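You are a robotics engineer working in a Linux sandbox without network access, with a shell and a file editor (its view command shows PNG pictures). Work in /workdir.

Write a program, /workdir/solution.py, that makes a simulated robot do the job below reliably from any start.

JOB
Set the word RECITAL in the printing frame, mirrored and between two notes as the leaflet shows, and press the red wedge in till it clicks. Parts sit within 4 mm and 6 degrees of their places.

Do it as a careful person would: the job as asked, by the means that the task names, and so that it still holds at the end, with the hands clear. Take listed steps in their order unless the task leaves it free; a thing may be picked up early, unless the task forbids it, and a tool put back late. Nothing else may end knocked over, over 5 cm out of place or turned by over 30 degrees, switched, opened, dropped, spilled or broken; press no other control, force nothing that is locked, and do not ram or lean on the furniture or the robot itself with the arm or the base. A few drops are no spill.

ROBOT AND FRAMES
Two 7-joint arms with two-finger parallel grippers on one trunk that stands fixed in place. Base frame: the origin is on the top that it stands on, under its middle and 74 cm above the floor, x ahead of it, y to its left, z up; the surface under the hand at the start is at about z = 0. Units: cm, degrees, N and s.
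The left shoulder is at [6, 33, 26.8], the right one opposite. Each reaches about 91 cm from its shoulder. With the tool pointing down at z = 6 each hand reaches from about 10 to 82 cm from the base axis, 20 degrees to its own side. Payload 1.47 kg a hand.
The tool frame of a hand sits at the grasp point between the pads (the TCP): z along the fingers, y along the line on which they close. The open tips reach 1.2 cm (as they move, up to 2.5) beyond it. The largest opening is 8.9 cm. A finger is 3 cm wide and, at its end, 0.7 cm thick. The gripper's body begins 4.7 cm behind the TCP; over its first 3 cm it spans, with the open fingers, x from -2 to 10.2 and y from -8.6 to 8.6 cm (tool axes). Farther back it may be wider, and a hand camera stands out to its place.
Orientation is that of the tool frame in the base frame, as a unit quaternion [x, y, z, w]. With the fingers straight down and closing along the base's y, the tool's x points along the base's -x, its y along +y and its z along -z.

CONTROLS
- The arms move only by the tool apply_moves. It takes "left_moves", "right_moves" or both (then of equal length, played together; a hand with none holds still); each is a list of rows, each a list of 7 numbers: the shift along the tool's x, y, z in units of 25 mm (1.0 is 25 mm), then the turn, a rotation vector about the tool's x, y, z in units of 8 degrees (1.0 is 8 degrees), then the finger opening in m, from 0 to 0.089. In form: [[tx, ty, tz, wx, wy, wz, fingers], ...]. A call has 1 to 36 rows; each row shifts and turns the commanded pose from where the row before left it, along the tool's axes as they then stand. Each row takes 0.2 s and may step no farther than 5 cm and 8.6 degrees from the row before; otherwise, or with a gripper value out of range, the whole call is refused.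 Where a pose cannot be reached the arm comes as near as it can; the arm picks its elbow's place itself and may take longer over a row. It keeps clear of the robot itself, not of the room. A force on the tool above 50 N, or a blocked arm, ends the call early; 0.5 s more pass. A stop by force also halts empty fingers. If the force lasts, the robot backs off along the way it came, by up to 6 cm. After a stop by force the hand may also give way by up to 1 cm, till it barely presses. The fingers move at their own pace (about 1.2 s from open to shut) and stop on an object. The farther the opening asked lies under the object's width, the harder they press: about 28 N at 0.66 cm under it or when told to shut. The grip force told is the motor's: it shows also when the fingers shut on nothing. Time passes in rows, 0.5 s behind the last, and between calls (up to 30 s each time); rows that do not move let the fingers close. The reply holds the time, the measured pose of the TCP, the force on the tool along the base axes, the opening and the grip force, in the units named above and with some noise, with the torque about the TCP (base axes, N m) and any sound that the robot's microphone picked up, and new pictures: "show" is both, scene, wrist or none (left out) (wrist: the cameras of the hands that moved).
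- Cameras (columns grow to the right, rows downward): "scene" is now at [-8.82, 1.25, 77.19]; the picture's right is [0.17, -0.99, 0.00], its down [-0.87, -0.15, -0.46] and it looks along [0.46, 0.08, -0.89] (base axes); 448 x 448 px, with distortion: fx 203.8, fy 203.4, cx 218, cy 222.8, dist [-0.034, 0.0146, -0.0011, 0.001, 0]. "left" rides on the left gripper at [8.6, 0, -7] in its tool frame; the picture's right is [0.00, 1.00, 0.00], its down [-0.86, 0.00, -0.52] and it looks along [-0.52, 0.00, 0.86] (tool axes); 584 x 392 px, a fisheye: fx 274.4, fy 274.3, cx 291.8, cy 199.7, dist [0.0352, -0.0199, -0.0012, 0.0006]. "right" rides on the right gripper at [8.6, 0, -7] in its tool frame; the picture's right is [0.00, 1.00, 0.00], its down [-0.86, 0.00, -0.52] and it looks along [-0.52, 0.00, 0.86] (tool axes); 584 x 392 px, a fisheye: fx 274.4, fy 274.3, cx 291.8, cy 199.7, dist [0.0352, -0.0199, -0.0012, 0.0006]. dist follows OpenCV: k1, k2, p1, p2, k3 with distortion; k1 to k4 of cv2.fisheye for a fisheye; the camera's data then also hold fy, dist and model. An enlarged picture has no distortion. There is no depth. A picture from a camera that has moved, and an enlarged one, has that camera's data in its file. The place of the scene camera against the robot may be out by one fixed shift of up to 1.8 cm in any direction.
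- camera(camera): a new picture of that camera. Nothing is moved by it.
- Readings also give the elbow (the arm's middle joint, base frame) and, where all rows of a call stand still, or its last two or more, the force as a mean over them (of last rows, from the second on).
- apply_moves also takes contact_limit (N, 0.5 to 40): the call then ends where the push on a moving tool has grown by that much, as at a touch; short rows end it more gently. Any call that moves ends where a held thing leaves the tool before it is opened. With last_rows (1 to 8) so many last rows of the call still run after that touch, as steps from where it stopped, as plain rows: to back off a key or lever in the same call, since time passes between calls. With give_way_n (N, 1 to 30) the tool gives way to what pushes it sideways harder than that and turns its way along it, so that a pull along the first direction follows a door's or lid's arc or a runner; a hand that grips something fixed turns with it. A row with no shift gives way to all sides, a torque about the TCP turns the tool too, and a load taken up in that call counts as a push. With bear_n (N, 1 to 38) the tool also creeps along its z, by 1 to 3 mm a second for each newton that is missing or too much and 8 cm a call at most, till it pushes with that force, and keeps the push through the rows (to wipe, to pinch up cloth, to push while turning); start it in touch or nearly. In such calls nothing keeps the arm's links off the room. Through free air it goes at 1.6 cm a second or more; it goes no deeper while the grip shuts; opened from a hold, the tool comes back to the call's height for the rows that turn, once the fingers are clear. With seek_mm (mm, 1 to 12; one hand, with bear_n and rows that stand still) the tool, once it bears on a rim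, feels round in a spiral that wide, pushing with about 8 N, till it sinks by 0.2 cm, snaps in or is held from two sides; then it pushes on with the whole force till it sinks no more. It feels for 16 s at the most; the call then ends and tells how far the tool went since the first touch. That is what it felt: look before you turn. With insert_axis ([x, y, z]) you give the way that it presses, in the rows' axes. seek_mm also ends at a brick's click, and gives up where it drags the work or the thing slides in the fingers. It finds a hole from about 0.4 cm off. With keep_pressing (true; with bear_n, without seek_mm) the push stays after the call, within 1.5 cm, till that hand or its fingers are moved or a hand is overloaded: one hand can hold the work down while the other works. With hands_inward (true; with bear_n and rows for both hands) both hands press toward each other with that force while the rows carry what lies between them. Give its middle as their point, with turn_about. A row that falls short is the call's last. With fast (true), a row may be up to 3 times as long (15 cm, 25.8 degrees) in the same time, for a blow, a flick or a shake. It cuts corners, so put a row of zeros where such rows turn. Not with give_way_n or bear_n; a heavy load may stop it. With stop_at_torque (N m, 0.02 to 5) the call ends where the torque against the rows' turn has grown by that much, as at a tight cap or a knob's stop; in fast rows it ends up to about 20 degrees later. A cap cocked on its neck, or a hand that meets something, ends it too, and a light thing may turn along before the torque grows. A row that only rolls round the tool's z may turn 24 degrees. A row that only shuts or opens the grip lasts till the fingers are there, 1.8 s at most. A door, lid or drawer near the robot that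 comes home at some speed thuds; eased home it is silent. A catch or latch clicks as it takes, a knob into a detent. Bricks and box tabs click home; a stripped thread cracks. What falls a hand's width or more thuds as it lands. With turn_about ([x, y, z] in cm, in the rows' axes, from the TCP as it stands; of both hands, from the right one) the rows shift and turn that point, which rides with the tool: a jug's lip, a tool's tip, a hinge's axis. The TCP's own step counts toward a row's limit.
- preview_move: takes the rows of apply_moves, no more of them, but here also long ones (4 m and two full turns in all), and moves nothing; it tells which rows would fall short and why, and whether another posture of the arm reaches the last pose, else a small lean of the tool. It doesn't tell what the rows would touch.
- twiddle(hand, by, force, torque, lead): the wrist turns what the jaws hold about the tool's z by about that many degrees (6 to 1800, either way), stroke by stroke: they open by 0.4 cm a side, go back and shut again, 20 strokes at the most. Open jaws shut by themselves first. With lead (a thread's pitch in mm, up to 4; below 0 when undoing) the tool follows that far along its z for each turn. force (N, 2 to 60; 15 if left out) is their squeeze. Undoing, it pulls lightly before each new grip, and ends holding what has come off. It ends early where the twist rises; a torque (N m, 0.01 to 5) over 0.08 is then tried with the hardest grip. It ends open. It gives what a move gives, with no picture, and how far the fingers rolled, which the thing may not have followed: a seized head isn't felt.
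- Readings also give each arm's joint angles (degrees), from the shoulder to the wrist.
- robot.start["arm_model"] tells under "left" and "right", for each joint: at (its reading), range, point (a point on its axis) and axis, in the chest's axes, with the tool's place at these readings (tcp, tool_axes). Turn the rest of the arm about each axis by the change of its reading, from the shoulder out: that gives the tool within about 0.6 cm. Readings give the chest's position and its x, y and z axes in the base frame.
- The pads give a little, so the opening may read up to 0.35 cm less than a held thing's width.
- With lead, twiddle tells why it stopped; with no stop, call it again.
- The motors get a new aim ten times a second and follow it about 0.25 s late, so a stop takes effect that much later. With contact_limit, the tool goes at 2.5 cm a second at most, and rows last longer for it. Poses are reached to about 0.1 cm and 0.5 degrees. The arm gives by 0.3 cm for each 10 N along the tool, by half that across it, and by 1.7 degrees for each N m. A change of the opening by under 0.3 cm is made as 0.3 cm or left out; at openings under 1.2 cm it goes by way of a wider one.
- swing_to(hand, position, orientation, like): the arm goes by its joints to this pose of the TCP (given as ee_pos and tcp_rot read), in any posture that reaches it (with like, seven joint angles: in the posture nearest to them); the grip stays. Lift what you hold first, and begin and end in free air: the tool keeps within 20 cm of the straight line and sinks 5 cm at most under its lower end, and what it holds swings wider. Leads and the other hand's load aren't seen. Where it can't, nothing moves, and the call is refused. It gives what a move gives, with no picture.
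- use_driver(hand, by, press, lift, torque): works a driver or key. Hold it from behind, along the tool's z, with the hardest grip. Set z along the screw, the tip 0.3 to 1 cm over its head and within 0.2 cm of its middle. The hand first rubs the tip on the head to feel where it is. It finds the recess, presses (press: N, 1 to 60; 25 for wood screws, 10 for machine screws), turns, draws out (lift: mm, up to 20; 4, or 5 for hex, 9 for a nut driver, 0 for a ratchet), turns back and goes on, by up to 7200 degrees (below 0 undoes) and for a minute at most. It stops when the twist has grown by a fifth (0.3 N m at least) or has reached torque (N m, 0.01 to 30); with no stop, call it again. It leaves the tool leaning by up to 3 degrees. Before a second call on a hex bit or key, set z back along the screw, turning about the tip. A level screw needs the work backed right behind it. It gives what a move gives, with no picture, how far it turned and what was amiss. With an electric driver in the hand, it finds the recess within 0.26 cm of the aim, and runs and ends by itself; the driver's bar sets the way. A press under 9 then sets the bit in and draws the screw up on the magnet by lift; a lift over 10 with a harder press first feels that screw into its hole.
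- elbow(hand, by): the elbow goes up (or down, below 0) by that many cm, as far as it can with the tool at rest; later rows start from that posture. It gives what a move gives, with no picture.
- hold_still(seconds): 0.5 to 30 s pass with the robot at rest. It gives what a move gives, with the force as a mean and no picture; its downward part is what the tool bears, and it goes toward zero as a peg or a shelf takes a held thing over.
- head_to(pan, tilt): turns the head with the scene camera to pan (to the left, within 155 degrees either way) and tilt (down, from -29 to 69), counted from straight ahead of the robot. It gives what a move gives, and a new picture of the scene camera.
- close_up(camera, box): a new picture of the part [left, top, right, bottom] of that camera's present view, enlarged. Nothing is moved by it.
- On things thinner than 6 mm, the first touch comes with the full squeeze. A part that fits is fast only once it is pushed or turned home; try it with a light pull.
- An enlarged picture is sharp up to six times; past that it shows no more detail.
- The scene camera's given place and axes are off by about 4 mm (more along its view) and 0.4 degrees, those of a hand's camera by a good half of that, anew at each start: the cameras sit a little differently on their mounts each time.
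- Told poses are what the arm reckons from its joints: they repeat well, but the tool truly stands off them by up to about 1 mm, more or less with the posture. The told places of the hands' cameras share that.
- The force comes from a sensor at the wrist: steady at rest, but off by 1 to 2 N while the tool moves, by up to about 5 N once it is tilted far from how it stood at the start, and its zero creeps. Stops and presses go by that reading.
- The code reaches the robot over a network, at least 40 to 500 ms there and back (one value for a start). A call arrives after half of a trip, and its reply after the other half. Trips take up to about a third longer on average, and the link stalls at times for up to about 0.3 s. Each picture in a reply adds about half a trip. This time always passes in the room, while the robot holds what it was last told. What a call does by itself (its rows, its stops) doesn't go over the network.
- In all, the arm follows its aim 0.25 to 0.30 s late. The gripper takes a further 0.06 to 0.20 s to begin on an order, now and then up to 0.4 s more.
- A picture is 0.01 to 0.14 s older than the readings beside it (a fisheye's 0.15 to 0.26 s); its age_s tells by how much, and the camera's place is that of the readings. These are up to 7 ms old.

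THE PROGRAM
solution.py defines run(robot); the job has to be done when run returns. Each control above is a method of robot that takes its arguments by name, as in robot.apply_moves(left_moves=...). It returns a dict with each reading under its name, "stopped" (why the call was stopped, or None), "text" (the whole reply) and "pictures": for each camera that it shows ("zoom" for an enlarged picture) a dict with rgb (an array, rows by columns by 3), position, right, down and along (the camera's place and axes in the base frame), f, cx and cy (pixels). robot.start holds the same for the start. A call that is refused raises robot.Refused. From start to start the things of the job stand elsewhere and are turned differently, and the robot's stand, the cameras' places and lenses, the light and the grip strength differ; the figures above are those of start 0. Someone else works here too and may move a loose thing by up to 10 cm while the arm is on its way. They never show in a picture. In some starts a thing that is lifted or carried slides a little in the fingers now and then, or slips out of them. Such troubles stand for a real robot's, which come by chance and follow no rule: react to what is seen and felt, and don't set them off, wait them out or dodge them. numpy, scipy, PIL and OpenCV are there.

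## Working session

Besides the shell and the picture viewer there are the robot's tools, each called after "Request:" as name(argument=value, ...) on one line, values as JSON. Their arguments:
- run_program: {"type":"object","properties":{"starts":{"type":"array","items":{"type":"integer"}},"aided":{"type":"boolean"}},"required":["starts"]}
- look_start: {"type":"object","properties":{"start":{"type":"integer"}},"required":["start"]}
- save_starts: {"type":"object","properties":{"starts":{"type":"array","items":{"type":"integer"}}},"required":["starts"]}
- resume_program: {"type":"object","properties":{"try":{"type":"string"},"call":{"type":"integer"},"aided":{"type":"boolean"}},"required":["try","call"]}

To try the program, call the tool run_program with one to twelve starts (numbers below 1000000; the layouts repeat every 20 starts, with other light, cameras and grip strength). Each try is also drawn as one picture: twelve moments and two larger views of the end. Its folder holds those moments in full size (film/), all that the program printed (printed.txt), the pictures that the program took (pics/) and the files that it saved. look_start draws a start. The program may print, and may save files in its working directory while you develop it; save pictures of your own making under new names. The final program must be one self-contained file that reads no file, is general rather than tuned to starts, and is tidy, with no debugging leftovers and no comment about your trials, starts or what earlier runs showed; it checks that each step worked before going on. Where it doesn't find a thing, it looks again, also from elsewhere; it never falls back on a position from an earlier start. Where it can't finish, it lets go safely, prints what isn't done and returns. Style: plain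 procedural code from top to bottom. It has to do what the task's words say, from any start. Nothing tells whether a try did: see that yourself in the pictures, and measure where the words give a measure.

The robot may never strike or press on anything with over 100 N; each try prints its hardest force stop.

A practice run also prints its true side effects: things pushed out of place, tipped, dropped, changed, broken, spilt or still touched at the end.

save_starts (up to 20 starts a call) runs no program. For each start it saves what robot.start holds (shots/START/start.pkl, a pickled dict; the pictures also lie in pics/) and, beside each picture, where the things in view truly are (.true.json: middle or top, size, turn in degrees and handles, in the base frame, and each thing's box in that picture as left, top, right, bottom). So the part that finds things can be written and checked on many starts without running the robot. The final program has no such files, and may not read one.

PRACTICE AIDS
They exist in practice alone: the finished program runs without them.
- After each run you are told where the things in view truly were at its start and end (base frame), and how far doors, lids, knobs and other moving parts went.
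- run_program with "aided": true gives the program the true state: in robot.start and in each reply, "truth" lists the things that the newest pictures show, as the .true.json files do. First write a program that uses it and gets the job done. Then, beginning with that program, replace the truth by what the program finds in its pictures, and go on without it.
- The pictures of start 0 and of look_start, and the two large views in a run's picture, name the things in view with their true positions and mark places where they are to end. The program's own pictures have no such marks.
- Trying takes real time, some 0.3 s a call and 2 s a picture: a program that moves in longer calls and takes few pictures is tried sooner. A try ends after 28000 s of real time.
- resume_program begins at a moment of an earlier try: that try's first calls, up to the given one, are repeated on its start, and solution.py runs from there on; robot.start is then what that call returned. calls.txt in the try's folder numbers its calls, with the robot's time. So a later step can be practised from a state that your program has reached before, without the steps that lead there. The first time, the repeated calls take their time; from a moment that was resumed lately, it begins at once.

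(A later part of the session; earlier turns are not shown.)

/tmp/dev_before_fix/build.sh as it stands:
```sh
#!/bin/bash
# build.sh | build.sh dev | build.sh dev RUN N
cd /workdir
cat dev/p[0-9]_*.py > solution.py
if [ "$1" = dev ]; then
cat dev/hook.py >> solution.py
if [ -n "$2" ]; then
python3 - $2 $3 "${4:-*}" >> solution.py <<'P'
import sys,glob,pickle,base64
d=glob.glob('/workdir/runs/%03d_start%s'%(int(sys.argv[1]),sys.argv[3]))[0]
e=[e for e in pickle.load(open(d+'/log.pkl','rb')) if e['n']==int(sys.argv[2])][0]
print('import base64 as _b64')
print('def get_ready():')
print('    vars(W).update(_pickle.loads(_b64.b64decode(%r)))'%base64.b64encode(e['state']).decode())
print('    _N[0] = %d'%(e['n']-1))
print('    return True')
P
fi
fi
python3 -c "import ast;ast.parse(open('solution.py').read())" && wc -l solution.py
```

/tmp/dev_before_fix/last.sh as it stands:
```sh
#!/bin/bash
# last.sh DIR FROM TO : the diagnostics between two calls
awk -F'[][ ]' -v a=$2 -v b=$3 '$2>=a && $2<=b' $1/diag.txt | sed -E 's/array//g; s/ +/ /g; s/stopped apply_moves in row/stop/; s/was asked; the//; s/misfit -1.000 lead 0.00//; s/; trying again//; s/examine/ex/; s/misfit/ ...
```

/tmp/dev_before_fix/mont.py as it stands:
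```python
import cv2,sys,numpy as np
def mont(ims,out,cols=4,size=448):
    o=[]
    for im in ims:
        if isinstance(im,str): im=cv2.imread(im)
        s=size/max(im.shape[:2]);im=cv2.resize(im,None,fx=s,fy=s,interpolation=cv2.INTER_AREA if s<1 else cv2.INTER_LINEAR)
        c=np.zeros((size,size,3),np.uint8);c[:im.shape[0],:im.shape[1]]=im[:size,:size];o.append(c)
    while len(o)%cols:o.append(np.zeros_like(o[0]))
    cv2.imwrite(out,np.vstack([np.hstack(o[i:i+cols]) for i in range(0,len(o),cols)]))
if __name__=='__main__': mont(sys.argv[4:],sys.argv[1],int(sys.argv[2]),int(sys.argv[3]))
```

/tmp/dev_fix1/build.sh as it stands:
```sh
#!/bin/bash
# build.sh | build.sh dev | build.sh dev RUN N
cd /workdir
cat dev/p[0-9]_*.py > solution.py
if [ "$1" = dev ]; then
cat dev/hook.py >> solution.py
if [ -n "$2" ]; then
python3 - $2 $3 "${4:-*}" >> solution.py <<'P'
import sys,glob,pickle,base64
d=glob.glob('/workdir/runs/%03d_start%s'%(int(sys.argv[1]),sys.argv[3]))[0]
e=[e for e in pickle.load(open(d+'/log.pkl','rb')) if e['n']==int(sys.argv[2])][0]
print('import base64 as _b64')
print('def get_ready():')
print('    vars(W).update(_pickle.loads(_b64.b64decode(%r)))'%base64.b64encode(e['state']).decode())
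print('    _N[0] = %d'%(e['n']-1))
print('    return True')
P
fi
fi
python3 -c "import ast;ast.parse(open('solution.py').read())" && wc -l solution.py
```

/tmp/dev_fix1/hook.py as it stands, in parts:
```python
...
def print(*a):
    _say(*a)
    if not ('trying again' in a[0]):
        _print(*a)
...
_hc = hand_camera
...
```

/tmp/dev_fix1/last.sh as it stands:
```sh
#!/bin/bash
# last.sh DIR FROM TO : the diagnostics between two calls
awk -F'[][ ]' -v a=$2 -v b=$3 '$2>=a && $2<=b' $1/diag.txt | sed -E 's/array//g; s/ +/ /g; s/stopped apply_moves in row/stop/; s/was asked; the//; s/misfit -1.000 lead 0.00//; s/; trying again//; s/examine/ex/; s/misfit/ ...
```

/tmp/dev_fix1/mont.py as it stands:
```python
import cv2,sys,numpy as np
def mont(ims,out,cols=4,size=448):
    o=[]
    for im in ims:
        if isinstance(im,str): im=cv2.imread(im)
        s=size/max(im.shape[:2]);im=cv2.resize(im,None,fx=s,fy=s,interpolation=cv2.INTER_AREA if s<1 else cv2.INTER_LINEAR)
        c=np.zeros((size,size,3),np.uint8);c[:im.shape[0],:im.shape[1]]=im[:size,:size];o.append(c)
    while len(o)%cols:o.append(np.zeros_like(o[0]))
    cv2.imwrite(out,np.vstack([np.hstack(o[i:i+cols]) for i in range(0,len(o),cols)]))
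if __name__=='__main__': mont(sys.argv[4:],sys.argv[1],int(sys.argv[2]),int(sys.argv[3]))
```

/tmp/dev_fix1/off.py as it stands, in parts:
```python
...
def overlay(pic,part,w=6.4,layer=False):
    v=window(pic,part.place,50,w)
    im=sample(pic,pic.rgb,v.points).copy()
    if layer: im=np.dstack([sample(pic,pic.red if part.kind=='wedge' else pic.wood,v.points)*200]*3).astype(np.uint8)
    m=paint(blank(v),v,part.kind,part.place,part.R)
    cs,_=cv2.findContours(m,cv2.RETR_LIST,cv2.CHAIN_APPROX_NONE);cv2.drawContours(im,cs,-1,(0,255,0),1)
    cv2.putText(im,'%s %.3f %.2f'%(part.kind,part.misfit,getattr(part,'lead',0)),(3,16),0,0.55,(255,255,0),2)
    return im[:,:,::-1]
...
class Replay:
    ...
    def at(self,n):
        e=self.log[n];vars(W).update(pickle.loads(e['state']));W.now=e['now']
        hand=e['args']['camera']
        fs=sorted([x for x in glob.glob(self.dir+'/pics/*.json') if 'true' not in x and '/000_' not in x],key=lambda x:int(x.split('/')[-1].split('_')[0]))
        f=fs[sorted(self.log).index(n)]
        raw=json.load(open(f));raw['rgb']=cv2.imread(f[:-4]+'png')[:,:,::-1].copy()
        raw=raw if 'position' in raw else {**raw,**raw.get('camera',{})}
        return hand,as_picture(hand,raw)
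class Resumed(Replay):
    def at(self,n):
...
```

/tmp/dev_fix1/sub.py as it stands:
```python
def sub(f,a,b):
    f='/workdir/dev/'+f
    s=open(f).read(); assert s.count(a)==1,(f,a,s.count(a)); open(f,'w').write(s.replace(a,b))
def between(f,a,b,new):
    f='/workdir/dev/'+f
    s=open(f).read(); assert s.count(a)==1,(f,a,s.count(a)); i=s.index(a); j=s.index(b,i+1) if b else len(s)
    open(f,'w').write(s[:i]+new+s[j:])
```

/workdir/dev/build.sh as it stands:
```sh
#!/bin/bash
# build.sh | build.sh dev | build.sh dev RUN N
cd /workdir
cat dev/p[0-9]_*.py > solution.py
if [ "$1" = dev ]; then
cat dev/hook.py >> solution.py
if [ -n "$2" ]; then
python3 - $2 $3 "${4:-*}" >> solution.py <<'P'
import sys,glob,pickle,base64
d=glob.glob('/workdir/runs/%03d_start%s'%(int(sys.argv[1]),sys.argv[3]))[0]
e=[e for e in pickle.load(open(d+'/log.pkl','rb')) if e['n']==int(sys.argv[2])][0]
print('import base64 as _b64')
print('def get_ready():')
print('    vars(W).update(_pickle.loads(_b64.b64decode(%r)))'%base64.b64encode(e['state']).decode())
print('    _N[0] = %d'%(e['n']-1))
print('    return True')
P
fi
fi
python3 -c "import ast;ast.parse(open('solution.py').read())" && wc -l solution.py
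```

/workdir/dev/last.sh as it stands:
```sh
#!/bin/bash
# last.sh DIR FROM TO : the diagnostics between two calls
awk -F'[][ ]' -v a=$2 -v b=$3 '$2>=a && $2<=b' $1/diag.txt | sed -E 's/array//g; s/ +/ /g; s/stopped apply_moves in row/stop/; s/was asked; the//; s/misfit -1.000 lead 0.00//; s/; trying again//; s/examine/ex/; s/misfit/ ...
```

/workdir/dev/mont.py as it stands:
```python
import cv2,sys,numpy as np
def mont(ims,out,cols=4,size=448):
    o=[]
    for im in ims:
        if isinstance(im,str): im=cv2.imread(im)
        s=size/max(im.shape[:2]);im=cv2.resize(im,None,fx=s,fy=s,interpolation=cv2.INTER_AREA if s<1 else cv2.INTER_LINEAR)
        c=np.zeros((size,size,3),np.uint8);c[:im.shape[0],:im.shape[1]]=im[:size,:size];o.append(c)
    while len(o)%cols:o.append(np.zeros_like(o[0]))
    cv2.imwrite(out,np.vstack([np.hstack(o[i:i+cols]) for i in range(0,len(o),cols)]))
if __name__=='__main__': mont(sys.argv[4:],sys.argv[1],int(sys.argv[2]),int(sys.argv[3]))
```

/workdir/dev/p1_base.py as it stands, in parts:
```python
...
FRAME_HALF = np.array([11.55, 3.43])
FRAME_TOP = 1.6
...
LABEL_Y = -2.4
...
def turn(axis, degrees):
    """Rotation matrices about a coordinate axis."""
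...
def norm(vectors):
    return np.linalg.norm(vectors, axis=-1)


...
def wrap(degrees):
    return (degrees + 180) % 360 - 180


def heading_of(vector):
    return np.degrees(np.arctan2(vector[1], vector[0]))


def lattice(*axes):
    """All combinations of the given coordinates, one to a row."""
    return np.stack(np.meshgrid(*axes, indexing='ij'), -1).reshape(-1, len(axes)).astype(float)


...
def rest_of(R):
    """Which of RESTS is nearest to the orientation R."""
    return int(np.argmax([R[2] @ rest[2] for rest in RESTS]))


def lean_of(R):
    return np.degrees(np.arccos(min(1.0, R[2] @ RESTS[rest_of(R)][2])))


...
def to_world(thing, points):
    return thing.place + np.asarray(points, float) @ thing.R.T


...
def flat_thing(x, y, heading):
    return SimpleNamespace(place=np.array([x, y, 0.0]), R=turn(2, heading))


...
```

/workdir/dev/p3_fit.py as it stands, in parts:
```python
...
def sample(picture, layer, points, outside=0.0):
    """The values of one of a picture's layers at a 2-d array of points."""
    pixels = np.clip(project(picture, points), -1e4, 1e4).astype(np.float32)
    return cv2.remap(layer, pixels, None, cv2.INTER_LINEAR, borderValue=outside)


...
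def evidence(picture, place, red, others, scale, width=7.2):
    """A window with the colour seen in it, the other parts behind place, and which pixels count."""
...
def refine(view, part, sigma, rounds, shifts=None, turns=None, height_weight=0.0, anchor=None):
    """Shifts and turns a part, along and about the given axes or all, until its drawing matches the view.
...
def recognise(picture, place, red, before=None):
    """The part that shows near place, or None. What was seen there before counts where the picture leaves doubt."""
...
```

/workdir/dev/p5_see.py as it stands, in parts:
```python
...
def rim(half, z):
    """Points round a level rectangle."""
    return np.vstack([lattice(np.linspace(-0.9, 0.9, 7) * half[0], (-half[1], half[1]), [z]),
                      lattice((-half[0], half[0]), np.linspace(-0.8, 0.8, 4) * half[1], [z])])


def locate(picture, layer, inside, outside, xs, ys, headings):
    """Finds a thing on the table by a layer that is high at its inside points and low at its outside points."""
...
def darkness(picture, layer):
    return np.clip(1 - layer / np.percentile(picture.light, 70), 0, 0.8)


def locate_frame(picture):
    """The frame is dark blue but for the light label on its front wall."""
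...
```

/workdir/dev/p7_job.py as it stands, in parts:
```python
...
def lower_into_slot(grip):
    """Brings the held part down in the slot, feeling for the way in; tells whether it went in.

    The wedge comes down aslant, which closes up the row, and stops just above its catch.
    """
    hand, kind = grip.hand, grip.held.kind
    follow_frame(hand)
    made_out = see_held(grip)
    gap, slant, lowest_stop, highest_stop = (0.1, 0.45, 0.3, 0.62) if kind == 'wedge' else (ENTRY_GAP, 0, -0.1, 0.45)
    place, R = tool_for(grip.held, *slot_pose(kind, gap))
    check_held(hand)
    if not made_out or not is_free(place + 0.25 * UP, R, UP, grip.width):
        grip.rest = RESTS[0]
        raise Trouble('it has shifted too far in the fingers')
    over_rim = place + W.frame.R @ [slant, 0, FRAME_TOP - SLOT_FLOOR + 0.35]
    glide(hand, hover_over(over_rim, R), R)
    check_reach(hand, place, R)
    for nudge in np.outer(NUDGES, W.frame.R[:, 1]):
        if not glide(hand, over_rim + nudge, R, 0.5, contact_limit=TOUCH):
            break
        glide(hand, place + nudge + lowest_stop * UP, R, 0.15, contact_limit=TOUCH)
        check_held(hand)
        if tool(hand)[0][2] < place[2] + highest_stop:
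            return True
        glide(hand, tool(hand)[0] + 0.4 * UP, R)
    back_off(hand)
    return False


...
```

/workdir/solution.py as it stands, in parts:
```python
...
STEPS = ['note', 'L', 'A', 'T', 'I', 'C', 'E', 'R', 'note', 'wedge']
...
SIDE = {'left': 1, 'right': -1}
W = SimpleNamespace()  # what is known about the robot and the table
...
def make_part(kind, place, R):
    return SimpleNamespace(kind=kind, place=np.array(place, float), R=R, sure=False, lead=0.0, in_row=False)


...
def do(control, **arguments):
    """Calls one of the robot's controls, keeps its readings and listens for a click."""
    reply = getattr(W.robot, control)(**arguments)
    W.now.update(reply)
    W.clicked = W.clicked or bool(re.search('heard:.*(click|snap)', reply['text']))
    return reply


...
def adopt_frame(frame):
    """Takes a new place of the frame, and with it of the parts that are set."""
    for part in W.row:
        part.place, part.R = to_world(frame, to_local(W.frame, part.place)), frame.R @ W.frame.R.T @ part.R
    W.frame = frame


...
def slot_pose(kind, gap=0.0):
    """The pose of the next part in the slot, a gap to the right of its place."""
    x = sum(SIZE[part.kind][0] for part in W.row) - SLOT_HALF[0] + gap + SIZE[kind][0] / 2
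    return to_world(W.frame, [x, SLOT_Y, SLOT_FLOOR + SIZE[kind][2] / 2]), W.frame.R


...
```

View /workdir/start0/pics/000_left.png

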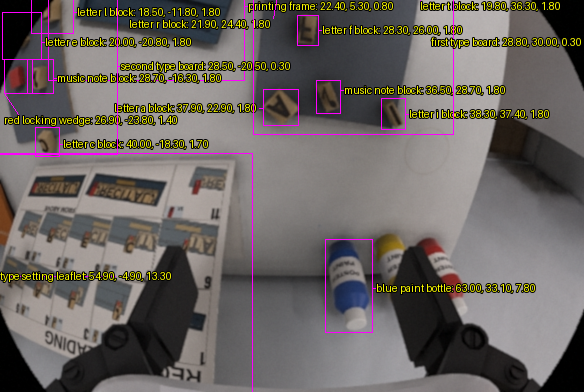

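```bash
cd /workdir; python3 - <<'P'
import sys; sys.path.insert(0,'/workdir/dev')
from sub import *
sub('p7_job.py',"(0.1, 0.45, 0.3, 0.62) if kind == 'wedge'","(0.22, 0.33, 0.3, 0.65) if kind == 'wedge'")
P
cat > dev/prefill.py <<'P'

_fl = find_layout
def find_layout():
    _fl()
    for k in STEPS[:9]:
        p = make_part(k, *slot_pose(k)); p.in_row = True; W.row.append(p)
_gr = get_ready
def get_ready():
    W.cameras = {h: _hc(h, do('camera', camera=h)['pictures'][h]) for h in SIDE}
    return _gr()
_ps = persist
def persist(name, step, attempts):
    return _ps(name, step, min(attempts, 6))
P
dev/build.sh dev; cat dev/prefill.py >> solution.py
```

```text
1761 solution.py
```

Request:
resume_program(try="024_start606", call=415, aided=true)

```text
start 606: the program ran to its end; ended at 774 s after 65 calls; force stops 0; side effects: none; picture: runs/026_start606/film.png
truly, at the start (base frame, cm): printing frame middle [23.8, -5.2, 0.8], turned 95.0 degrees; music note block middle [30.1, 29.5, 1.8], turned 173.0 degrees; letter l block middle [39.9, -26.8, 1.8], turned -59.0 degrees; letter a block middle [38.0, 16.1, 1.8], turned -68.0 degrees; letter t block middle [17.2, 26.7, 1.8], turned -153.0 degrees; letter i block middle [35.5, 21.3, 1.8], turned -162.0 degrees; letter c block middle [21.1, -33.4, 1.8], turned -23.0 degrees; letter e block middle [34.5, -31.5, 1.8], turned -10.0 degrees; letter r block middle [24.6, 19.8, 1.8], turned 165.0 degrees; music note block middle [40.8, -19.3, 0.9], turned 33.0 degrees; red locking wedge middle [28.2, -22.8, 1.3], turned 97.0 degrees; type setting leaflet middle [59.1, -16.6, 13.3], turned -92.0 degrees; second type board middle [31.0, -32.4, 0.3], turned -83.0 degrees; blue paint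 bottle middle [63.0, 23.1, 7.8], turned -68.0 degrees; letter f block middle [30.4, 19.1, 1.8], turned -74.0 degrees; first type board middle [29.3, 22.9, 0.3], turned -74.0 degrees
truly, at the end (base frame, cm): printing frame middle [23.9, -5.2, 0.8], turned 95.0 degrees; music note block middle [24.2, -14.7, 1.9], turned 95.0 degrees; letter l block middle [24.0, -12.9, 1.9], turned 95.0 degrees; letter a block middle [23.8, -10.5, 1.9], turned 95.0 degrees; letter t block middle [23.6, -7.8, 1.9], turned 95.0 degrees; letter i block middle [23.5, -5.9, 1.9], turned -85.0 degrees; letter c block middle [23.3, -4.1, 1.9], turned 95.0 degrees; letter e block middle [23.1, -1.9, 1.9], turned 95.0 degrees; letter r block middle [22.8, 0.4, 1.9], turned 95.0 degrees; music note block middle [22.6, 2.4, 1.9], turned 95.0 degrees; red locking wedge middle [22.5, 4.8, 2.3], turned 95.0 degrees
Not done: finding the work did not succeed. Still to set: ['note', 'L', 'A', 'T', 'I', 'C', 'E', 'R', 'note', 'wedge']. The wedge has clicked: False.
```

```bash
cd /workdir; dev/last.sh runs/026_start606 0 9999 200 | grep -v "frame\|layout" | head -40
```

```text
[63 768] Not done: finding the work did not succeed. Still to set: ['note', 'L', 'A', 'T', 'I', 'C', 'E', 'R', 'note', 'wedge']. The wedge has clicked: False.
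[65 774] real time 69
```

```bash
cd /workdir; cut -c1-200 runs/026_start606/diag.txt | head -20; ls runs/026_start606/pics | grep png | tail -14 | tr '\n' ' '
```

```text
[23 710] finding the work: the frame was not found; trying again
[43 739] finding the work: the frame was not found; trying again
[63 768] finding the work: the frame was not found; trying again
[63 768] Not done: finding the work did not succeed. Still to set: ['note', 'L', 'A', 'T', 'I', 'C', 'E', 'R', 'note', 'wedge']. The wedge has clicked: False.
[65 774] real time 69
491_left.png 492_right.png 497_left.png 500_left.png 503_left.png 506_left.png 510_left.png 511_left.png 512_right.png 518_left.png 521_left.png 524_left.png 527_left.png 531_left.png 
```

```bash
cd /workdir; python3 - <<'P'
import sys; sys.path.insert(0,'/workdir/dev')
from sub import *
between('p5_see.py','def locate_frame(','def locate_boards','''def locate_frame(picture):
    """The frame is dark blue but for the parts in it and the light label on its front wall."""
    inside = np.vstack([rim(FRAME_HALF - 0.5, FRAME_TOP), lattice(range(-8, 9, 2), [-1.2, 1.2], [FRAME_TOP])])
    outside = np.vstack([rim(FRAME_HALF + 0.6, FRAME_TOP), rim(FRAME_HALF + 1.5, FRAME_TOP)])
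    dark = darkness(picture, picture.unblue)
    filled = np.maximum(dark, 0.7 * np.maximum(picture.wood, picture.red))
    frame = locate(picture, filled if W.row else dark, inside, outside,
                   np.arange(6, 46, 1.2), np.arange(-30, 40, 1.2), np.arange(0, 180, 6.0))
    if W.row:
        facing = frame.R[:, 0] @ W.frame.R[:, 0]
    else:
        label = lattice(np.linspace(-2.5, 2.5, 11), [LABEL_Y - 0.4, LABEL_Y - 0.1], [FRAME_TOP])
        front, back = sample(picture, dark, to_world(frame, [label, label * [1, -1, 1]])).mean(1)
        facing = back - front
    if facing < 0:
        frame.R = frame.R @ turn(2, 180)
    return frame if frame.score > 0.25 and abs(facing) > 0.2 else None


''')
P
cat > /tmp/a.py <<'P'
exec(open('/workdir/dev/off.py').read())
r=Resumed(26,'606')
for n in sorted(r.log)[3:7]:
    hand,pic=r.at(n);W.frame=flat_thing(0,0,80);W.row=[1]
    f=locate_frame(pic);print(n,f and (f.place,heading_of(f.R[:,0]),f.score))
import re
for run,s in ((18,'11'),(18,'12'),(18,'13'),(18,'14'),(18,'16'),(18,'17'),(18,'18'),(18,'28')):
    r=Replay(run,s);out=[]
    for n in sorted(r.log):
        e=r.log[n]
        if e['name']=='camera' and e['now'][e['args']['camera']+'_ee_pos'][2]>22:
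            hand,pic=r.at(n)
            if W.frame is None: continue
            f=locate_frame(pic);out.append('%d:%s'%(len(W.row),f and '%.1f/%.0f/%.2f'%(norm(f.place-W.frame.place),wrap(heading_of(f.R[:,0])-heading_of(W.frame.R[:,0])),f.score)))
    print(s,out)
P
python3 /tmp/a.py
```

```text
13 (array([23.47, -5.47,  0.  ]), np.float64(95.33333333333334), np.float64(0.6342938560796689))
16 (array([23.2 , -5.07,  0.  ]), np.float64(95.33333333333334), np.float64(0.6042277967409145))
19 (array([23.6 , -5.73,  0.  ]), np.float64(95.33333333333334), np.float64(0.637372328562461))
23 (array([23.2 , -5.07,  0.  ]), np.float64(94.66666666666667), np.float64(0.6193528725628064))
11 ['0:0.0/0/0.73', '0:0.0/0/0.73', '0:0.6/1/0.59', '0:0.4/-1/0.64']
12 ['0:0.0/0/0.67', '0:0.0/0/0.67', '0:0.5/0/0.61', '0:None', '0:0.0/1/0.67', '0:0.0/0/0.67', '0:0.0/-1/0.67', '0:0.5/-1/0.61', '0:1.0/-0/0.57', '2:0.6/-0/0.64']
13 ['0:0.0/1/0.70', '0:0.1/1/0.71', '0:0.4/1/0.60', '0:0.9/0/0.61', '3:0.4/0/0.65']
14 ['0:0.2/0/0.64', '0:0.3/0/0.64', '0:0.4/0/0.56', '0:0.6/-0/0.60']
16 ['0:0.0/0/0.75', '0:0.0/0/0.75', '0:1.2/1/0.61', '0:0.3/-1/0.64']
17 ['0:0.1/0/0.71', '0:0.0/0/0.71', '0:0.8/0/0.61', '0:0.6/1/0.59', '8:0.5/3/0.57']
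18 ['0:0.0/0/0.75', '0:0.0/0/0.75', '0:0.8/0/0.63', '0:0.4/0/0.61', '9:0.7/-2/0.48', '9:29.4/-23/0.46']
28 ['0:0.1/0/0.61', '0:0.0/0/0.61', '0:0.3/-1/0.57', '0:0.6/1/0.54']
```

```bash
cd /workdir; cat > dev/prefill.py <<'P'

_gr = get_ready
def get_ready():
    W.cameras = {h: _hc(h, do('camera', camera=h)['pictures'][h]) for h in SIDE}
    W.frame = flat_thing(23.9, -5.2, 95)
    for k in STEPS[len(W.row):9]:
        p = make_part(k, *slot_pose(k)); p.in_row = True; W.row.append(p)
    return _gr()
_fl = find_layout
def find_layout():
    old = W.frame
    _fl()
    new, W.frame = W.frame, old
    adopt_frame(new)
_ps = persist
def persist(name, step, attempts):
    return _ps(name, step, min(attempts, 6))
P
dev/build.sh dev; cat dev/prefill.py >> solution.py
```

```text
1766 solution.py
```

Request:
resume_program(try="024_start606", call=415, aided=true)

```text
start 606: the program ran to its end; ended at 954 s after 205 calls; force stops 0; side effects: none; picture: runs/027_start606/film.png
truly, at the start (base frame, cm): printing frame middle [23.8, -5.2, 0.8], turned 95.0 degrees; music note block middle [30.1, 29.5, 1.8], turned 173.0 degrees; letter l block middle [39.9, -26.8, 1.8], turned -59.0 degrees; letter a block middle [38.0, 16.1, 1.8], turned -68.0 degrees; letter t block middle [17.2, 26.7, 1.8], turned -153.0 degrees; letter i block middle [35.5, 21.3, 1.8], turned -162.0 degrees; letter c block middle [21.1, -33.4, 1.8], turned -23.0 degrees; letter e block middle [34.5, -31.5, 1.8], turned -10.0 degrees; letter r block middle [24.6, 19.8, 1.8], turned 165.0 degrees; music note block middle [40.8, -19.3, 0.9], turned 33.0 degrees; red locking wedge middle [28.2, -22.8, 1.3], turned 97.0 degrees; type setting leaflet middle [59.1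, -16.6, 13.3], turned -92.0 degrees; second type board middle [31.0, -32.4, 0.3], turned -83.0 degrees; blue paint bottle middle [63.0, 23.1, 7.8], turned -68.0 degrees; letter f block middle [30.4, 19.1, 1.8], turned -74.0 degrees; first type board middle [29.3, 22.9, 0.3], turned -74.0 degrees
truly, at the end (base frame, cm): printing frame middle [23.9, -5.2, 0.8], turned 95.0 degrees; music note block middle [24.2, -14.7, 1.9], turned 95.0 degrees; letter l block middle [24.0, -12.9, 1.9], turned 95.0 degrees; letter a block middle [23.8, -10.5, 1.9], turned 95.0 degrees; letter t block middle [23.6, -7.8, 1.9], turned 95.0 degrees; letter i block middle [23.5, -5.9, 1.9], turned -85.0 degrees; letter c block middle [23.3, -4.1, 1.9], turned 95.0 degrees; letter e block middle [23.1, -1.9, 1.9], turned 95.0 degrees; letter r block middle [22.8, 0.4, 1.9], turned 95.0 degrees; music note block middle [22.6, 2.4, 1.9], turned 95.0 degrees; red locking wedge middle [22.5, 4.8, 2.3], turned 95.0 degrees
Not done: setting the wedge did not succeed. Still to set: ['wedge']. The wedge has clicked: False.
```

```bash
cd /workdir; dev/last.sh runs/027_start606 0 9999 200 | grep -v "in slot" | head -40
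```

```text
[14 692] layout ['[23.47 -5.47] 95.3 0.63', '[ 59.07 -17.22] -92.3 0.53', '[29.17 22.53] 15.6 0.39', '[ 30.83 -33.3 ] 7.2 0.36']
[16 692] ex l [30. 18.79 1.8 ] d41 -> F [30.37 19.01 1.75] yaw -74.2 rest 0 lean 0.0 mf 0.007 lead 1.75 TRUE [30.4, 19.1, 1.8] yaw -74.0 tilt 0
[17 692] ex l [22.4 4.79 1.8 ] d38 -> wedge [22.52 4.7 1.85] yaw 0.6 rest 5 lean 43.6 mf 0.014 lead 0.03 TRUE [22.5, 4.8, 2.3] yaw 95.0 tilt 43
[29 713] frame (([23.81, -5.16]), '95.10') [ 0.12 -0.12 0.43 -0.02 -0.03 -0. ] TRUE [23.9, -5.2, 0.8] yaw 95.0 tilt 0
[43 734] frame (([23.82, -5.28]), '94.90') [ 0.41 0.28 -0.1 0.12 -0.05 0.03] TRUE [23.9, -5.2, 0.8] yaw 95.0 tilt 0
[49 744] ex l [22.52 4.7 1.85] d12 -> wedge [22.4 5.19 2.77] yaw -85.8 rest 1 lean 22.3 mf 0.006 lead 0.03 TRUE [22.5, 4.8, 2.3] yaw 95.0 tilt 43
[52 748] ex l [22.4 5.19 2.77] d13 -> wedge [22.46 4.78 2.4 ] yaw -83.5 rest 0 lean 40.9 mf 0.002 lead 0.07 TRUE [22.5, 4.8, 2.3] yaw 95.0 tilt 43
[58 757] ex r [22.46 4.78 2.4 ] d12 -> wedge [22.54 4.71 2.37] yaw -84.4 rest 0 lean 40.4 mf 0.001 lead 0.10 TRUE [22.5, 4.8, 2.3] yaw 95.0 tilt 43
[58 757] plan None wedge ('right', 'set', 'cost 8.8 tilt -40', ([ 68., 42., 12., 80., -17., 99., -12.]))
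[63 764] ex r [22.54 4.71 2.37] d11 -> wedge [22.56 3.97 2.22] yaw 92.9 rest 2 lean 39.1 mf 0.006 lead 1.39 TRUE [22.5, 4.8, 2.3] yaw 95.0 tilt 43
[63 764] plan right wedge None
[63 764] plan None wedge ('right', 'rest0', 'cost 8.3 tilt 4', ([ 55., -12., 6., 152., 7., 38., -39.]))
[67 770] ex r [22.56 3.97 2.22] d10 -> wedge [22.57 4.65 2.34] yaw -85.0 rest 0 lean 41.9 mf 0.002 lead 0.34 TRUE [22.5, 4.8, 2.3] yaw 95.0 tilt 43
[67 770] plan right wedge None
[67 770] plan None wedge ('right', 'set', 'cost 9.3 tilt -42', ([ 69., 44., 11., 77., -17., 101., -12.]))
[71 775] ex r [22.57 4.65 2.34] d11 -> wedge [22.61 3.89 2.19] yaw 93.8 rest 2 lean 38.5 mf 0.006 lead 1.43 TRUE [22.5, 4.8, 2.3] yaw 95.0 tilt 43
[71 775] plan right wedge None
[71 775] plan None wedge ('right', 'rest0', 'cost 8.5 tilt 3', ([ 50., -12., 11., 152., 7., 38., -39.]))
[75 780] ex r [22.61 3.89 2.19] d10 -> wedge [22.58 4.64 2.35] yaw -84.8 rest 0 lean 41.9 mf 0.002 lead 0.16 TRUE [22.5, 4.8, 2.3] yaw 95.0 tilt 43
[75 780] plan right wedge None
[75 780] plan None wedge ('right', 'set', 'cost 9.3 tilt -42', ([ 69., 44., 11., 77., -17., 101., -12.]))
[79 786] ex r [22.58 4.64 2.35] d11 -> wedge [22.63 3.89 2.19] yaw 94.1 rest 2 lean 38.4 mf 0.005 lead 1.38 TRUE [22.5, 4.8, 2.3] yaw 95.0 tilt 43
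[79 786] setting the wedge: its pose stays in doubt
[84 793] plan None wedge ('right', 'rest0', 'cost 8.0 tilt 3', ([ 52., -12., 9., 151., 7., 38., -39.]))
[87 796] ex r [22.63 3.89 2.19] d10 -> wedge [22.56 4.64 2.35] yaw -84.8 rest 0 lean 42.3 mf 0.002 lead 0.33 TRUE [22.5, 4.8, 2.3] yaw 95.0 tilt 43
[87 796] plan right wedge None
[87 796] plan None wedge ('right', 'set', 'cost 9.4 tilt -42', ([ 69., 45., 11., 76., -17., 102., -12.]))
[91 802] ex r [22.56 4.64 2.35] d11 -> wedge [22.62 3.85 2.19] yaw 93.8 rest 2 lean 38.2 mf 0.006 lead 1.39 TRUE [22.5, 4.8, 2.3] yaw 95.0 tilt 43
[91 802] plan right wedge None
[91 802] plan None wedge ('right', 'rest0', 'cost 8.4 tilt 3', ([ 63., -12., -2., 151., 3., 38., -36.]))
[95 807] ex r [22.62 3.85 2.19] d10 -> wedge [22.54 4.66 2.34] yaw -84.6 rest 0 lean 42.6 mf 0.002 lead 0.36 TRUE [22.5, 4.8, 2.3] yaw 95.0 tilt 43
[95 807] plan right wedge None
[95 807] plan None wedge ('right', 'set', 'cost 9.5 tilt -43', ([ 69., 45., 11., 75., -18., 102., -12.]))
[99 813] ex r [22.54 4.66 2.34] d11 -> wedge [22.62 3.77 2.19] yaw 94.3 rest 2 lean 38.3 mf 0.005 lead 0.45 TRUE [22.5, 4.8, 2.3] yaw 95.0 tilt 43
[99 813] plan right wedge None
[99 813] plan None wedge ('right', 'rest0', 'cost 8.3 tilt 3', ([ 53., -12., 7., 151., 6., 38., -39.]))
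[103 818] ex r [22.62 3.77 2.19] d10 -> wedge [22.56 4.64 2.34] yaw -84.6 rest 0 lean 42.5 mf 0.002 lead 0.35 TRUE [22.5, 4.8, 2.3] yaw 95.0 tilt 43
[103 818] setting the wedge: its pose stays in doubt
[107 822] ex r [58.8 38.39 1.8 ] d64 -> None
[107 822] plan None wedge ('right', 'set', 'cost 10.1 tilt -43', ([ 69., 45., 11., 76., -18., 102., -12.]))
```

```bash
cd /workdir; cat > /tmp/a.py <<'P'
exec(open('/workdir/dev/off.py').read())
r=Resumed(27,'606')
hand,pic=r.at(58);b=recognise(pic,np.array([22.46,4.78,2.4]),True);print(b.place,rest_of(b.R),lean_of(b.R))
hand,pic=r.at(63);p=recognise(pic,b.place,True,b);print(p.place,rest_of(p.R),lean_of(p.R),p.error,pic.place,pic.axes[2])
others=W.row
v=evidence(pic,b.place,True,others,64,6.4);q=refine(v,b,0.05,8,height_weight=0.1);print(q.place,q.error,q.misfit,lean_of(q.R))
ims=[overlay(pic,b),overlay(pic,p),overlay(pic,q),cv2.resize(np.dstack([v.seen*255,v.counts*120,v.behind]).astype(np.uint8),(320,320))]
cv2.imwrite('v/a.png',np.hstack(ims))
P
python3 /tmp/a.py
```

```text
[22.54  4.73  2.62] 5 34.07678528027708
[22.57  4.08  2.46] 2 40.085227134517474 0.09950520554854674 [21.63 22.69 10.65] [ 0.07 -0.95 -0.32]
[22.47  5.24  2.28] 0.019082276263759225 0.0014865972686145417 6.044496528797167
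```

View /workdir/v/a.png

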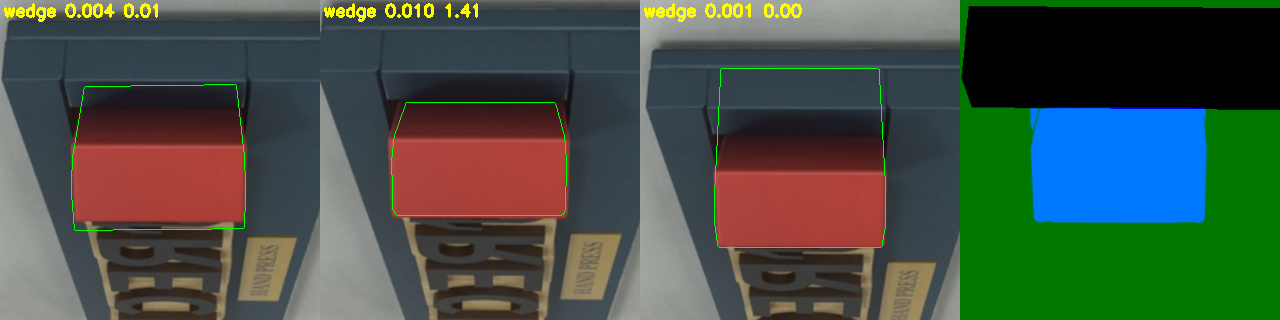

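```bash
cd /workdir; wc -l dev/p*.py; cat dev/p7_job.py
```

```text
  195 dev/p1_base.py
  185 dev/p2_arm.py
  287 dev/p3_fit.py
  104 dev/p4_move.py
  362 dev/p5_see.py
  223 dev/p6_plan.py
  315 dev/p7_job.py
   17 dev/prefill.py
 1688 total

# ---------------------------------------------------------------- handling the parts

SQUEEZE_BY = 1.0
ENTRY_GAP = 0.9  # a block goes down this far from its neighbour and is then slid up to it
NUDGES = (0, 0.05, 0.1, 0.15, 0, -0.05, -0.1, -0.15, -0.22, 0.22)  # across the slot, to feel for the way in
TOUCH = 4.0
HARDEST_PRESS = 46.0


def still_held(hand):
    return W.now[hand + '_grip_width'] > W.opening[hand] + 0.35


def check_held(hand):
    if not still_held(hand):
        raise Trouble('it has slipped out')


def back_off(hand):
    rise(hand, HOVER - 3 * tool(hand)[1][2, 2])


def draw_out(part):
    """Draws a part out of a cramped place, with the shut fingers bearing lightly on its top."""
    drag = plan_drag(part)
    if drag is None:
        raise Trouble('it can be neither gripped nor drawn out')
    hand, R = drag.hand, drag.R
    travel(hand, drag.joints)
    set_fingers(hand, 0.0)
    check_reach(hand, drag.place, R)
    glide(hand, drag.place + UP, R, 0.5, contact_limit=TOUCH)
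    glide(hand, drag.place - 0.8 * UP, R, 0.15, contact_limit=TOUCH)
    glide(hand, tool(hand)[0] - 0.15 * UP, R)
    glide(hand, tool(hand)[0] + drag.shift - 0.1 * UP, R, 0.4, contact_limit=3 * TOUCH)
    back_off(hand)
    set_fingers(hand, 4.7)


def get_above(kind):
    """Brings a hand above a part and looks at it from there; gives the grip for it."""
    part, hand = make_sure(find(kind)), None
    for _ in range(5):
        if part is None or part.kind != kind:
            raise Trouble('it is not where it was seen')
        from_here = hand and make_plan(part, hand)
        plan = from_here or make_plan(part)
        forget(part)
        W.last_seen = part.place
        if plan is None:
            draw_out(part)
            raise Trouble('it had to be drawn out first')
        hand = plan.hand
        set_fingers(hand, plan.width + OPEN_BY)
        if from_here:
            return plan
        travel(hand, plan.joints)
        part = examine(hand, part.place, kind == 'wedge', part)
    raise Trouble('its pose stays in doubt')


def pick_up(kind):
    """Takes a part and lifts it."""
    grip = get_above(kind)
    hand, hover = grip.hand, hover_over(grip.place, grip.R, grip.way)
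    glide(hand, hover, grip.R)
    check_reach(hand, grip.place, grip.R)
    if not glide(hand, grip.place, grip.R, 0.4, contact_limit=TOUCH):
        raise Trouble('the fingers met something')
    set_fingers(hand, max(0.0, grip.width - SQUEEZE_BY))
    if not -0.4 < W.now[hand + '_grip_width'] - grip.width < 0.15:
        set_fingers(hand, grip.width + OPEN_BY)
        raise Trouble('the fingers did not close on it')
    W.grip = grip
    glide(hand, hover, grip.R, 1.0)


def let_go(grip, by):
    set_fingers(grip.hand, grip.width + by)
    W.grip = None
    back_off(grip.hand)


def put_down(grip):
    """Puts the held part on a free spot, from where it is taken anew."""
    hand = grip.hand
    stage = find_stage(hand, grip.held, grip.width, grip.rest)
    if stage is None:
        raise Trouble('there is no place to put it down')
    part = stage.part
    travel(hand, stage.joints)
    place, R = tool_for(grip.held, part.place, part.R)
    glide(hand, hover_over(place, R), R)
    check_reach(hand, place, R)
    if glide(hand, place + 1.2 * UP, R, 0.5, contact_limit=TOUCH):
        glide(hand, place - 0.15 * UP, R, 0.15, contact_limit=TOUCH)
    check_held(hand)
    if tool(hand)[0][2] > place[2] + 0.9:
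        W.blocked.append(part.place)
        raise Trouble('it met something on its way down')
    let_go(grip, OPEN_BY)
    part.lead = 0.3
    part.sure = True
    W.loose.append(part)
    W.last_seen, W.refused = None, []


def see_held(grip):
    """Measures how the part lies in the fingers; tells whether it could be made out."""
    place, R = tool(grip.hand)
    expected = make_part(grip.held.kind, place + R @ grip.held.place, R @ grip.held.R)
    picture = close_picture(grip.hand, expected.place, 7.5)
    coarse, fine = (evidence(picture, expected.place, expected.kind == 'wedge', known_parts(), scale)
                    for scale in (24, 64))
    finger = lattice((-PAD_HALF_WIDTH, PAD_HALF_WIDTH), grip.width / 2 + np.array([-0.1, 1]),
                     (-1, fingertip(grip.width)))
    for view, side in itertools.product((coarse, fine), (1, -1)):
        paint_hull(view.counts, view, place + finger * [1, side, 1] @ R.T, 0)
    guesses = [make_part(expected.kind, expected.place - sunk * UP, spin(np.radians(tipped) * R[:, 1]) @ expected.R)
               for sunk, tipped in lattice((0, 0.5), (0, 15, -15))]
    rough = min([refine(coarse, guess, 0.15, 8, turns=[R[:, 1]], anchor=expected) for guess in guesses],
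                key=lambda part: part.error)
    seen = refine(fine, rough, 0.05, 10, turns=[R[:, 1]], anchor=expected)
    if seen.misfit < 0.06:
        grip.held = make_part(seen.kind, (seen.place - place) @ R, R.T @ seen.R)
    return seen.misfit < 0.06


def follow_frame(hand):
    """Measures the frame from above the slot, which is exact across it; measures it anew if it seems to have moved."""
    frame, _ = fit_frame([wide_picture(hand)], W.frame)
    just_measured, W.just_measured = W.just_measured, False
    if frame and abs(to_local(W.frame, frame.place)[1]) < 0.5:
        frame.place = to_world(frame, to_local(frame, W.frame.place) * [1, 0, 0])
        adopt_frame(frame)
    elif not just_measured:
        calibrate(hand)
        W.just_measured = True
        raise Trouble('the frame had to be measured anew')


def lower_into_slot(grip):
    """Brings the held part down in the slot, feeling for the way in; tells whether it went in.

    The wedge comes down aslant, which closes up the row, and stops just above its catch.
    """
    hand, kind = grip.hand, grip.held.kind
    follow_frame(hand)
    made_out = see_held(grip)
    gap, slant, lowest_stop, highest_stop = (0.22, 0.33, 0.3, 0.65) if kind == 'wedge' else (ENTRY_GAP, 0, -0.1, 0.45)
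    place, R = tool_for(grip.held, *slot_pose(kind, gap))
    check_held(hand)
    if not made_out or not is_free(place + 0.25 * UP, R, UP, grip.width):
        grip.rest = RESTS[0]
        raise Trouble('it has shifted too far in the fingers')
    over_rim = place + W.frame.R @ [slant, 0, FRAME_TOP - SLOT_FLOOR + 0.35]
    glide(hand, hover_over(over_rim, R), R)
    check_reach(hand, place, R)
    for nudge in np.outer(NUDGES, W.frame.R[:, 1]):
        if not glide(hand, over_rim + nudge, R, 0.5, contact_limit=TOUCH):
            break
        glide(hand, place + nudge + lowest_stop * UP, R, 0.15, contact_limit=TOUCH)
        check_held(hand)
        if tool(hand)[0][2] < place[2] + highest_stop:
            return True
        glide(hand, tool(hand)[0] + 0.4 * UP, R)
    back_off(hand)
    return False


def set_in_slot(grip):
    """Sets the held part at the end of the row and checks that it sits there."""
    hand, kind = grip.hand, grip.held.kind
    found = reach(hand, *tool_for(grip.held, *slot_pose(kind)))
    if found is None:
        grip.rest = RESTS[0]
        raise Trouble('this grip does not reach the slot')
    travel(hand, found[1])
    W.clicked = False
    if not any(lower_into_slot(grip) for _ in range(2)):
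        grip.rest = RESTS[0]
        raise Trouble('it does not enter the slot')
    if kind != 'wedge':
        place, R = tool(hand)
        glide(hand, place - (ENTRY_GAP + 0.2) * W.frame.R[:, 0] + 0.05 * UP, R, 0.1, contact_limit=2 * TOUCH)
    let_go(grip, 0.8)
    part = make_part(kind, *slot_pose(kind))
    W.last_seen = part.place
    if misplaced([part], hand):
        raise Trouble('it does not sit right')
    part.in_row = True
    W.row.append(part)
    W.last_seen, W.refused = None, []


def recover():
    """Gets the working hand clear after something went wrong."""
    if W.grip and not still_held(W.grip.hand):
        W.last_seen = tool(W.grip.hand)[0]
        let_go(W.grip, OPEN_BY)
    if W.working:
        back_off(W.working)


def persist(name, step, attempts):
    """Repeats a step until it tells that it is done, starting anew wherever something goes wrong."""
    for _ in range(attempts):
        try:
            if step():
                return
        except (Trouble, W.robot.Refused) as trouble:
            print(f'{name}: {trouble}; trying again')
            recover()
    raise Failure(f'{name} did not succeed')


def bring_on(kind):
    """Takes a part and sets it in the row, or puts it down nearer to upright; tells whether it is in the row."""
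    if W.grip is None:
        pick_up(kind)
    check_held(W.grip.hand)
    if W.grip.rest is not None:
        put_down(W.grip)
        return False
    set_in_slot(W.grip)
    return True


def press_wedge():
    """Presses on the wedge with the shut fingers, harder and harder, until it clicks."""
    if W.clicked:
        return True
    tip = to_world(W.row[-1], [0.05, 0, SIZE['wedge'][2] / 2 + fingertip(0)])
    options = [(reach(hand, tip, R), hand, R) for hand in SIDE for R in (W.frame.R @ down(0), W.frame.R @ down(180))]
    options = [option for option in options if option[0]]
    if not options:
        raise Trouble('no hand reaches it')
    (_, joints), hand, R = min(options, key=lambda option: option[0][0])
    travel(hand, joints)
    follow_frame(hand)
    set_fingers(hand, 0.0)
    check_reach(hand, tip, R)
    glide(hand, tip + 1.5 * UP, R, 0.5, contact_limit=TOUCH)
    unloaded = np.array(do('hold_still', seconds=0.5)[hand + '_wrist_force'])
    glide(hand, tip - 0.3 * UP, R, 0.15, contact_limit=TOUCH)
    force = np.zeros(3)
    while not W.clicked and force[2] < HARDEST_PRESS and tool(hand)[0][2] > tip[2] - 0.6:
        shift = (0.015 * force * [1, 1, 0] - 0.12 * UP) @ R
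        reply = do('apply_moves', **{hand + '_moves': [[*(shift / 2.5).tolist(), 0, 0, 0, 0], [0] * 7, [0] * 7]})
        force = reply[hand + '_wrist_force'] - unloaded
        if reply['stopped']:
            break
    back_off(hand)
    set_fingers(hand, 4.7)
    if not W.clicked:
        raise Trouble('it has not clicked')
    return True


def check_row():
    """Looks at every part of the row once more."""
    doubtful = misplaced(W.row)
    if doubtful:
        raise Failure('not seen in place in the frame: ' + ', '.join(part.kind for part in doubtful))
    return True


# ---------------------------------------------------------------- the job

def get_ready():
    """Parks the arms, finds the things on the table and measures the cameras' mounts."""
    for hand in SIDE:
        rise(hand, 38)
        set_fingers(hand, 4.7)
    for hand in SIDE:
        park(hand)
    find_layout()
    doubtful = survey('left') + survey('right')
    calibrate('left')
    calibrate('right')
    for place, red in doubtful + survey('left'):
        if all(norm(part.place - place) > 2 for part in W.loose):
            look_closer(place, red, 180)
    return True


def stand_clear():
    """Puts down what is still held and takes the working arm away."""
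    if W.grip:
        W.grip.rest = RESTS[0] if W.grip.rest is None else W.grip.rest
        put_down(W.grip)
    if W.working:
        park(W.working)
    return True


def run(robot):
    vars(W).update(robot=robot, now=dict(robot.start), opening={hand: 8.9 for hand in SIDE}, working=None, grip=None,
                   refused=[], blocked=[], frame=None, leaflet=None, boards=[], loose=[], row=[], middle=0.0,
                   last_seen=None, just_measured=False, clicked=False)
    W.cameras = {hand: hand_camera(hand, robot.start['pictures'][hand]) for hand in SIDE}
    try:
        persist('finding the work', get_ready, 3)
        for kind in STEPS[len(W.row):]:
            persist(f'setting the {kind}', lambda: bring_on(kind), 20)
        persist('pressing the wedge', press_wedge, 3)
        persist('checking the row', check_row, 3)
        print('Done: the row is set and the wedge has clicked.')
    except Failure as failure:
        print(f'Not done: {failure}. Still to set: {STEPS[len(W.row):]}. The wedge has clicked: {W.clicked}.')
    try:
        persist('standing clear', stand_clear, 4)
    except Failure as failure:
        print(f'Not done: {failure}.')
```

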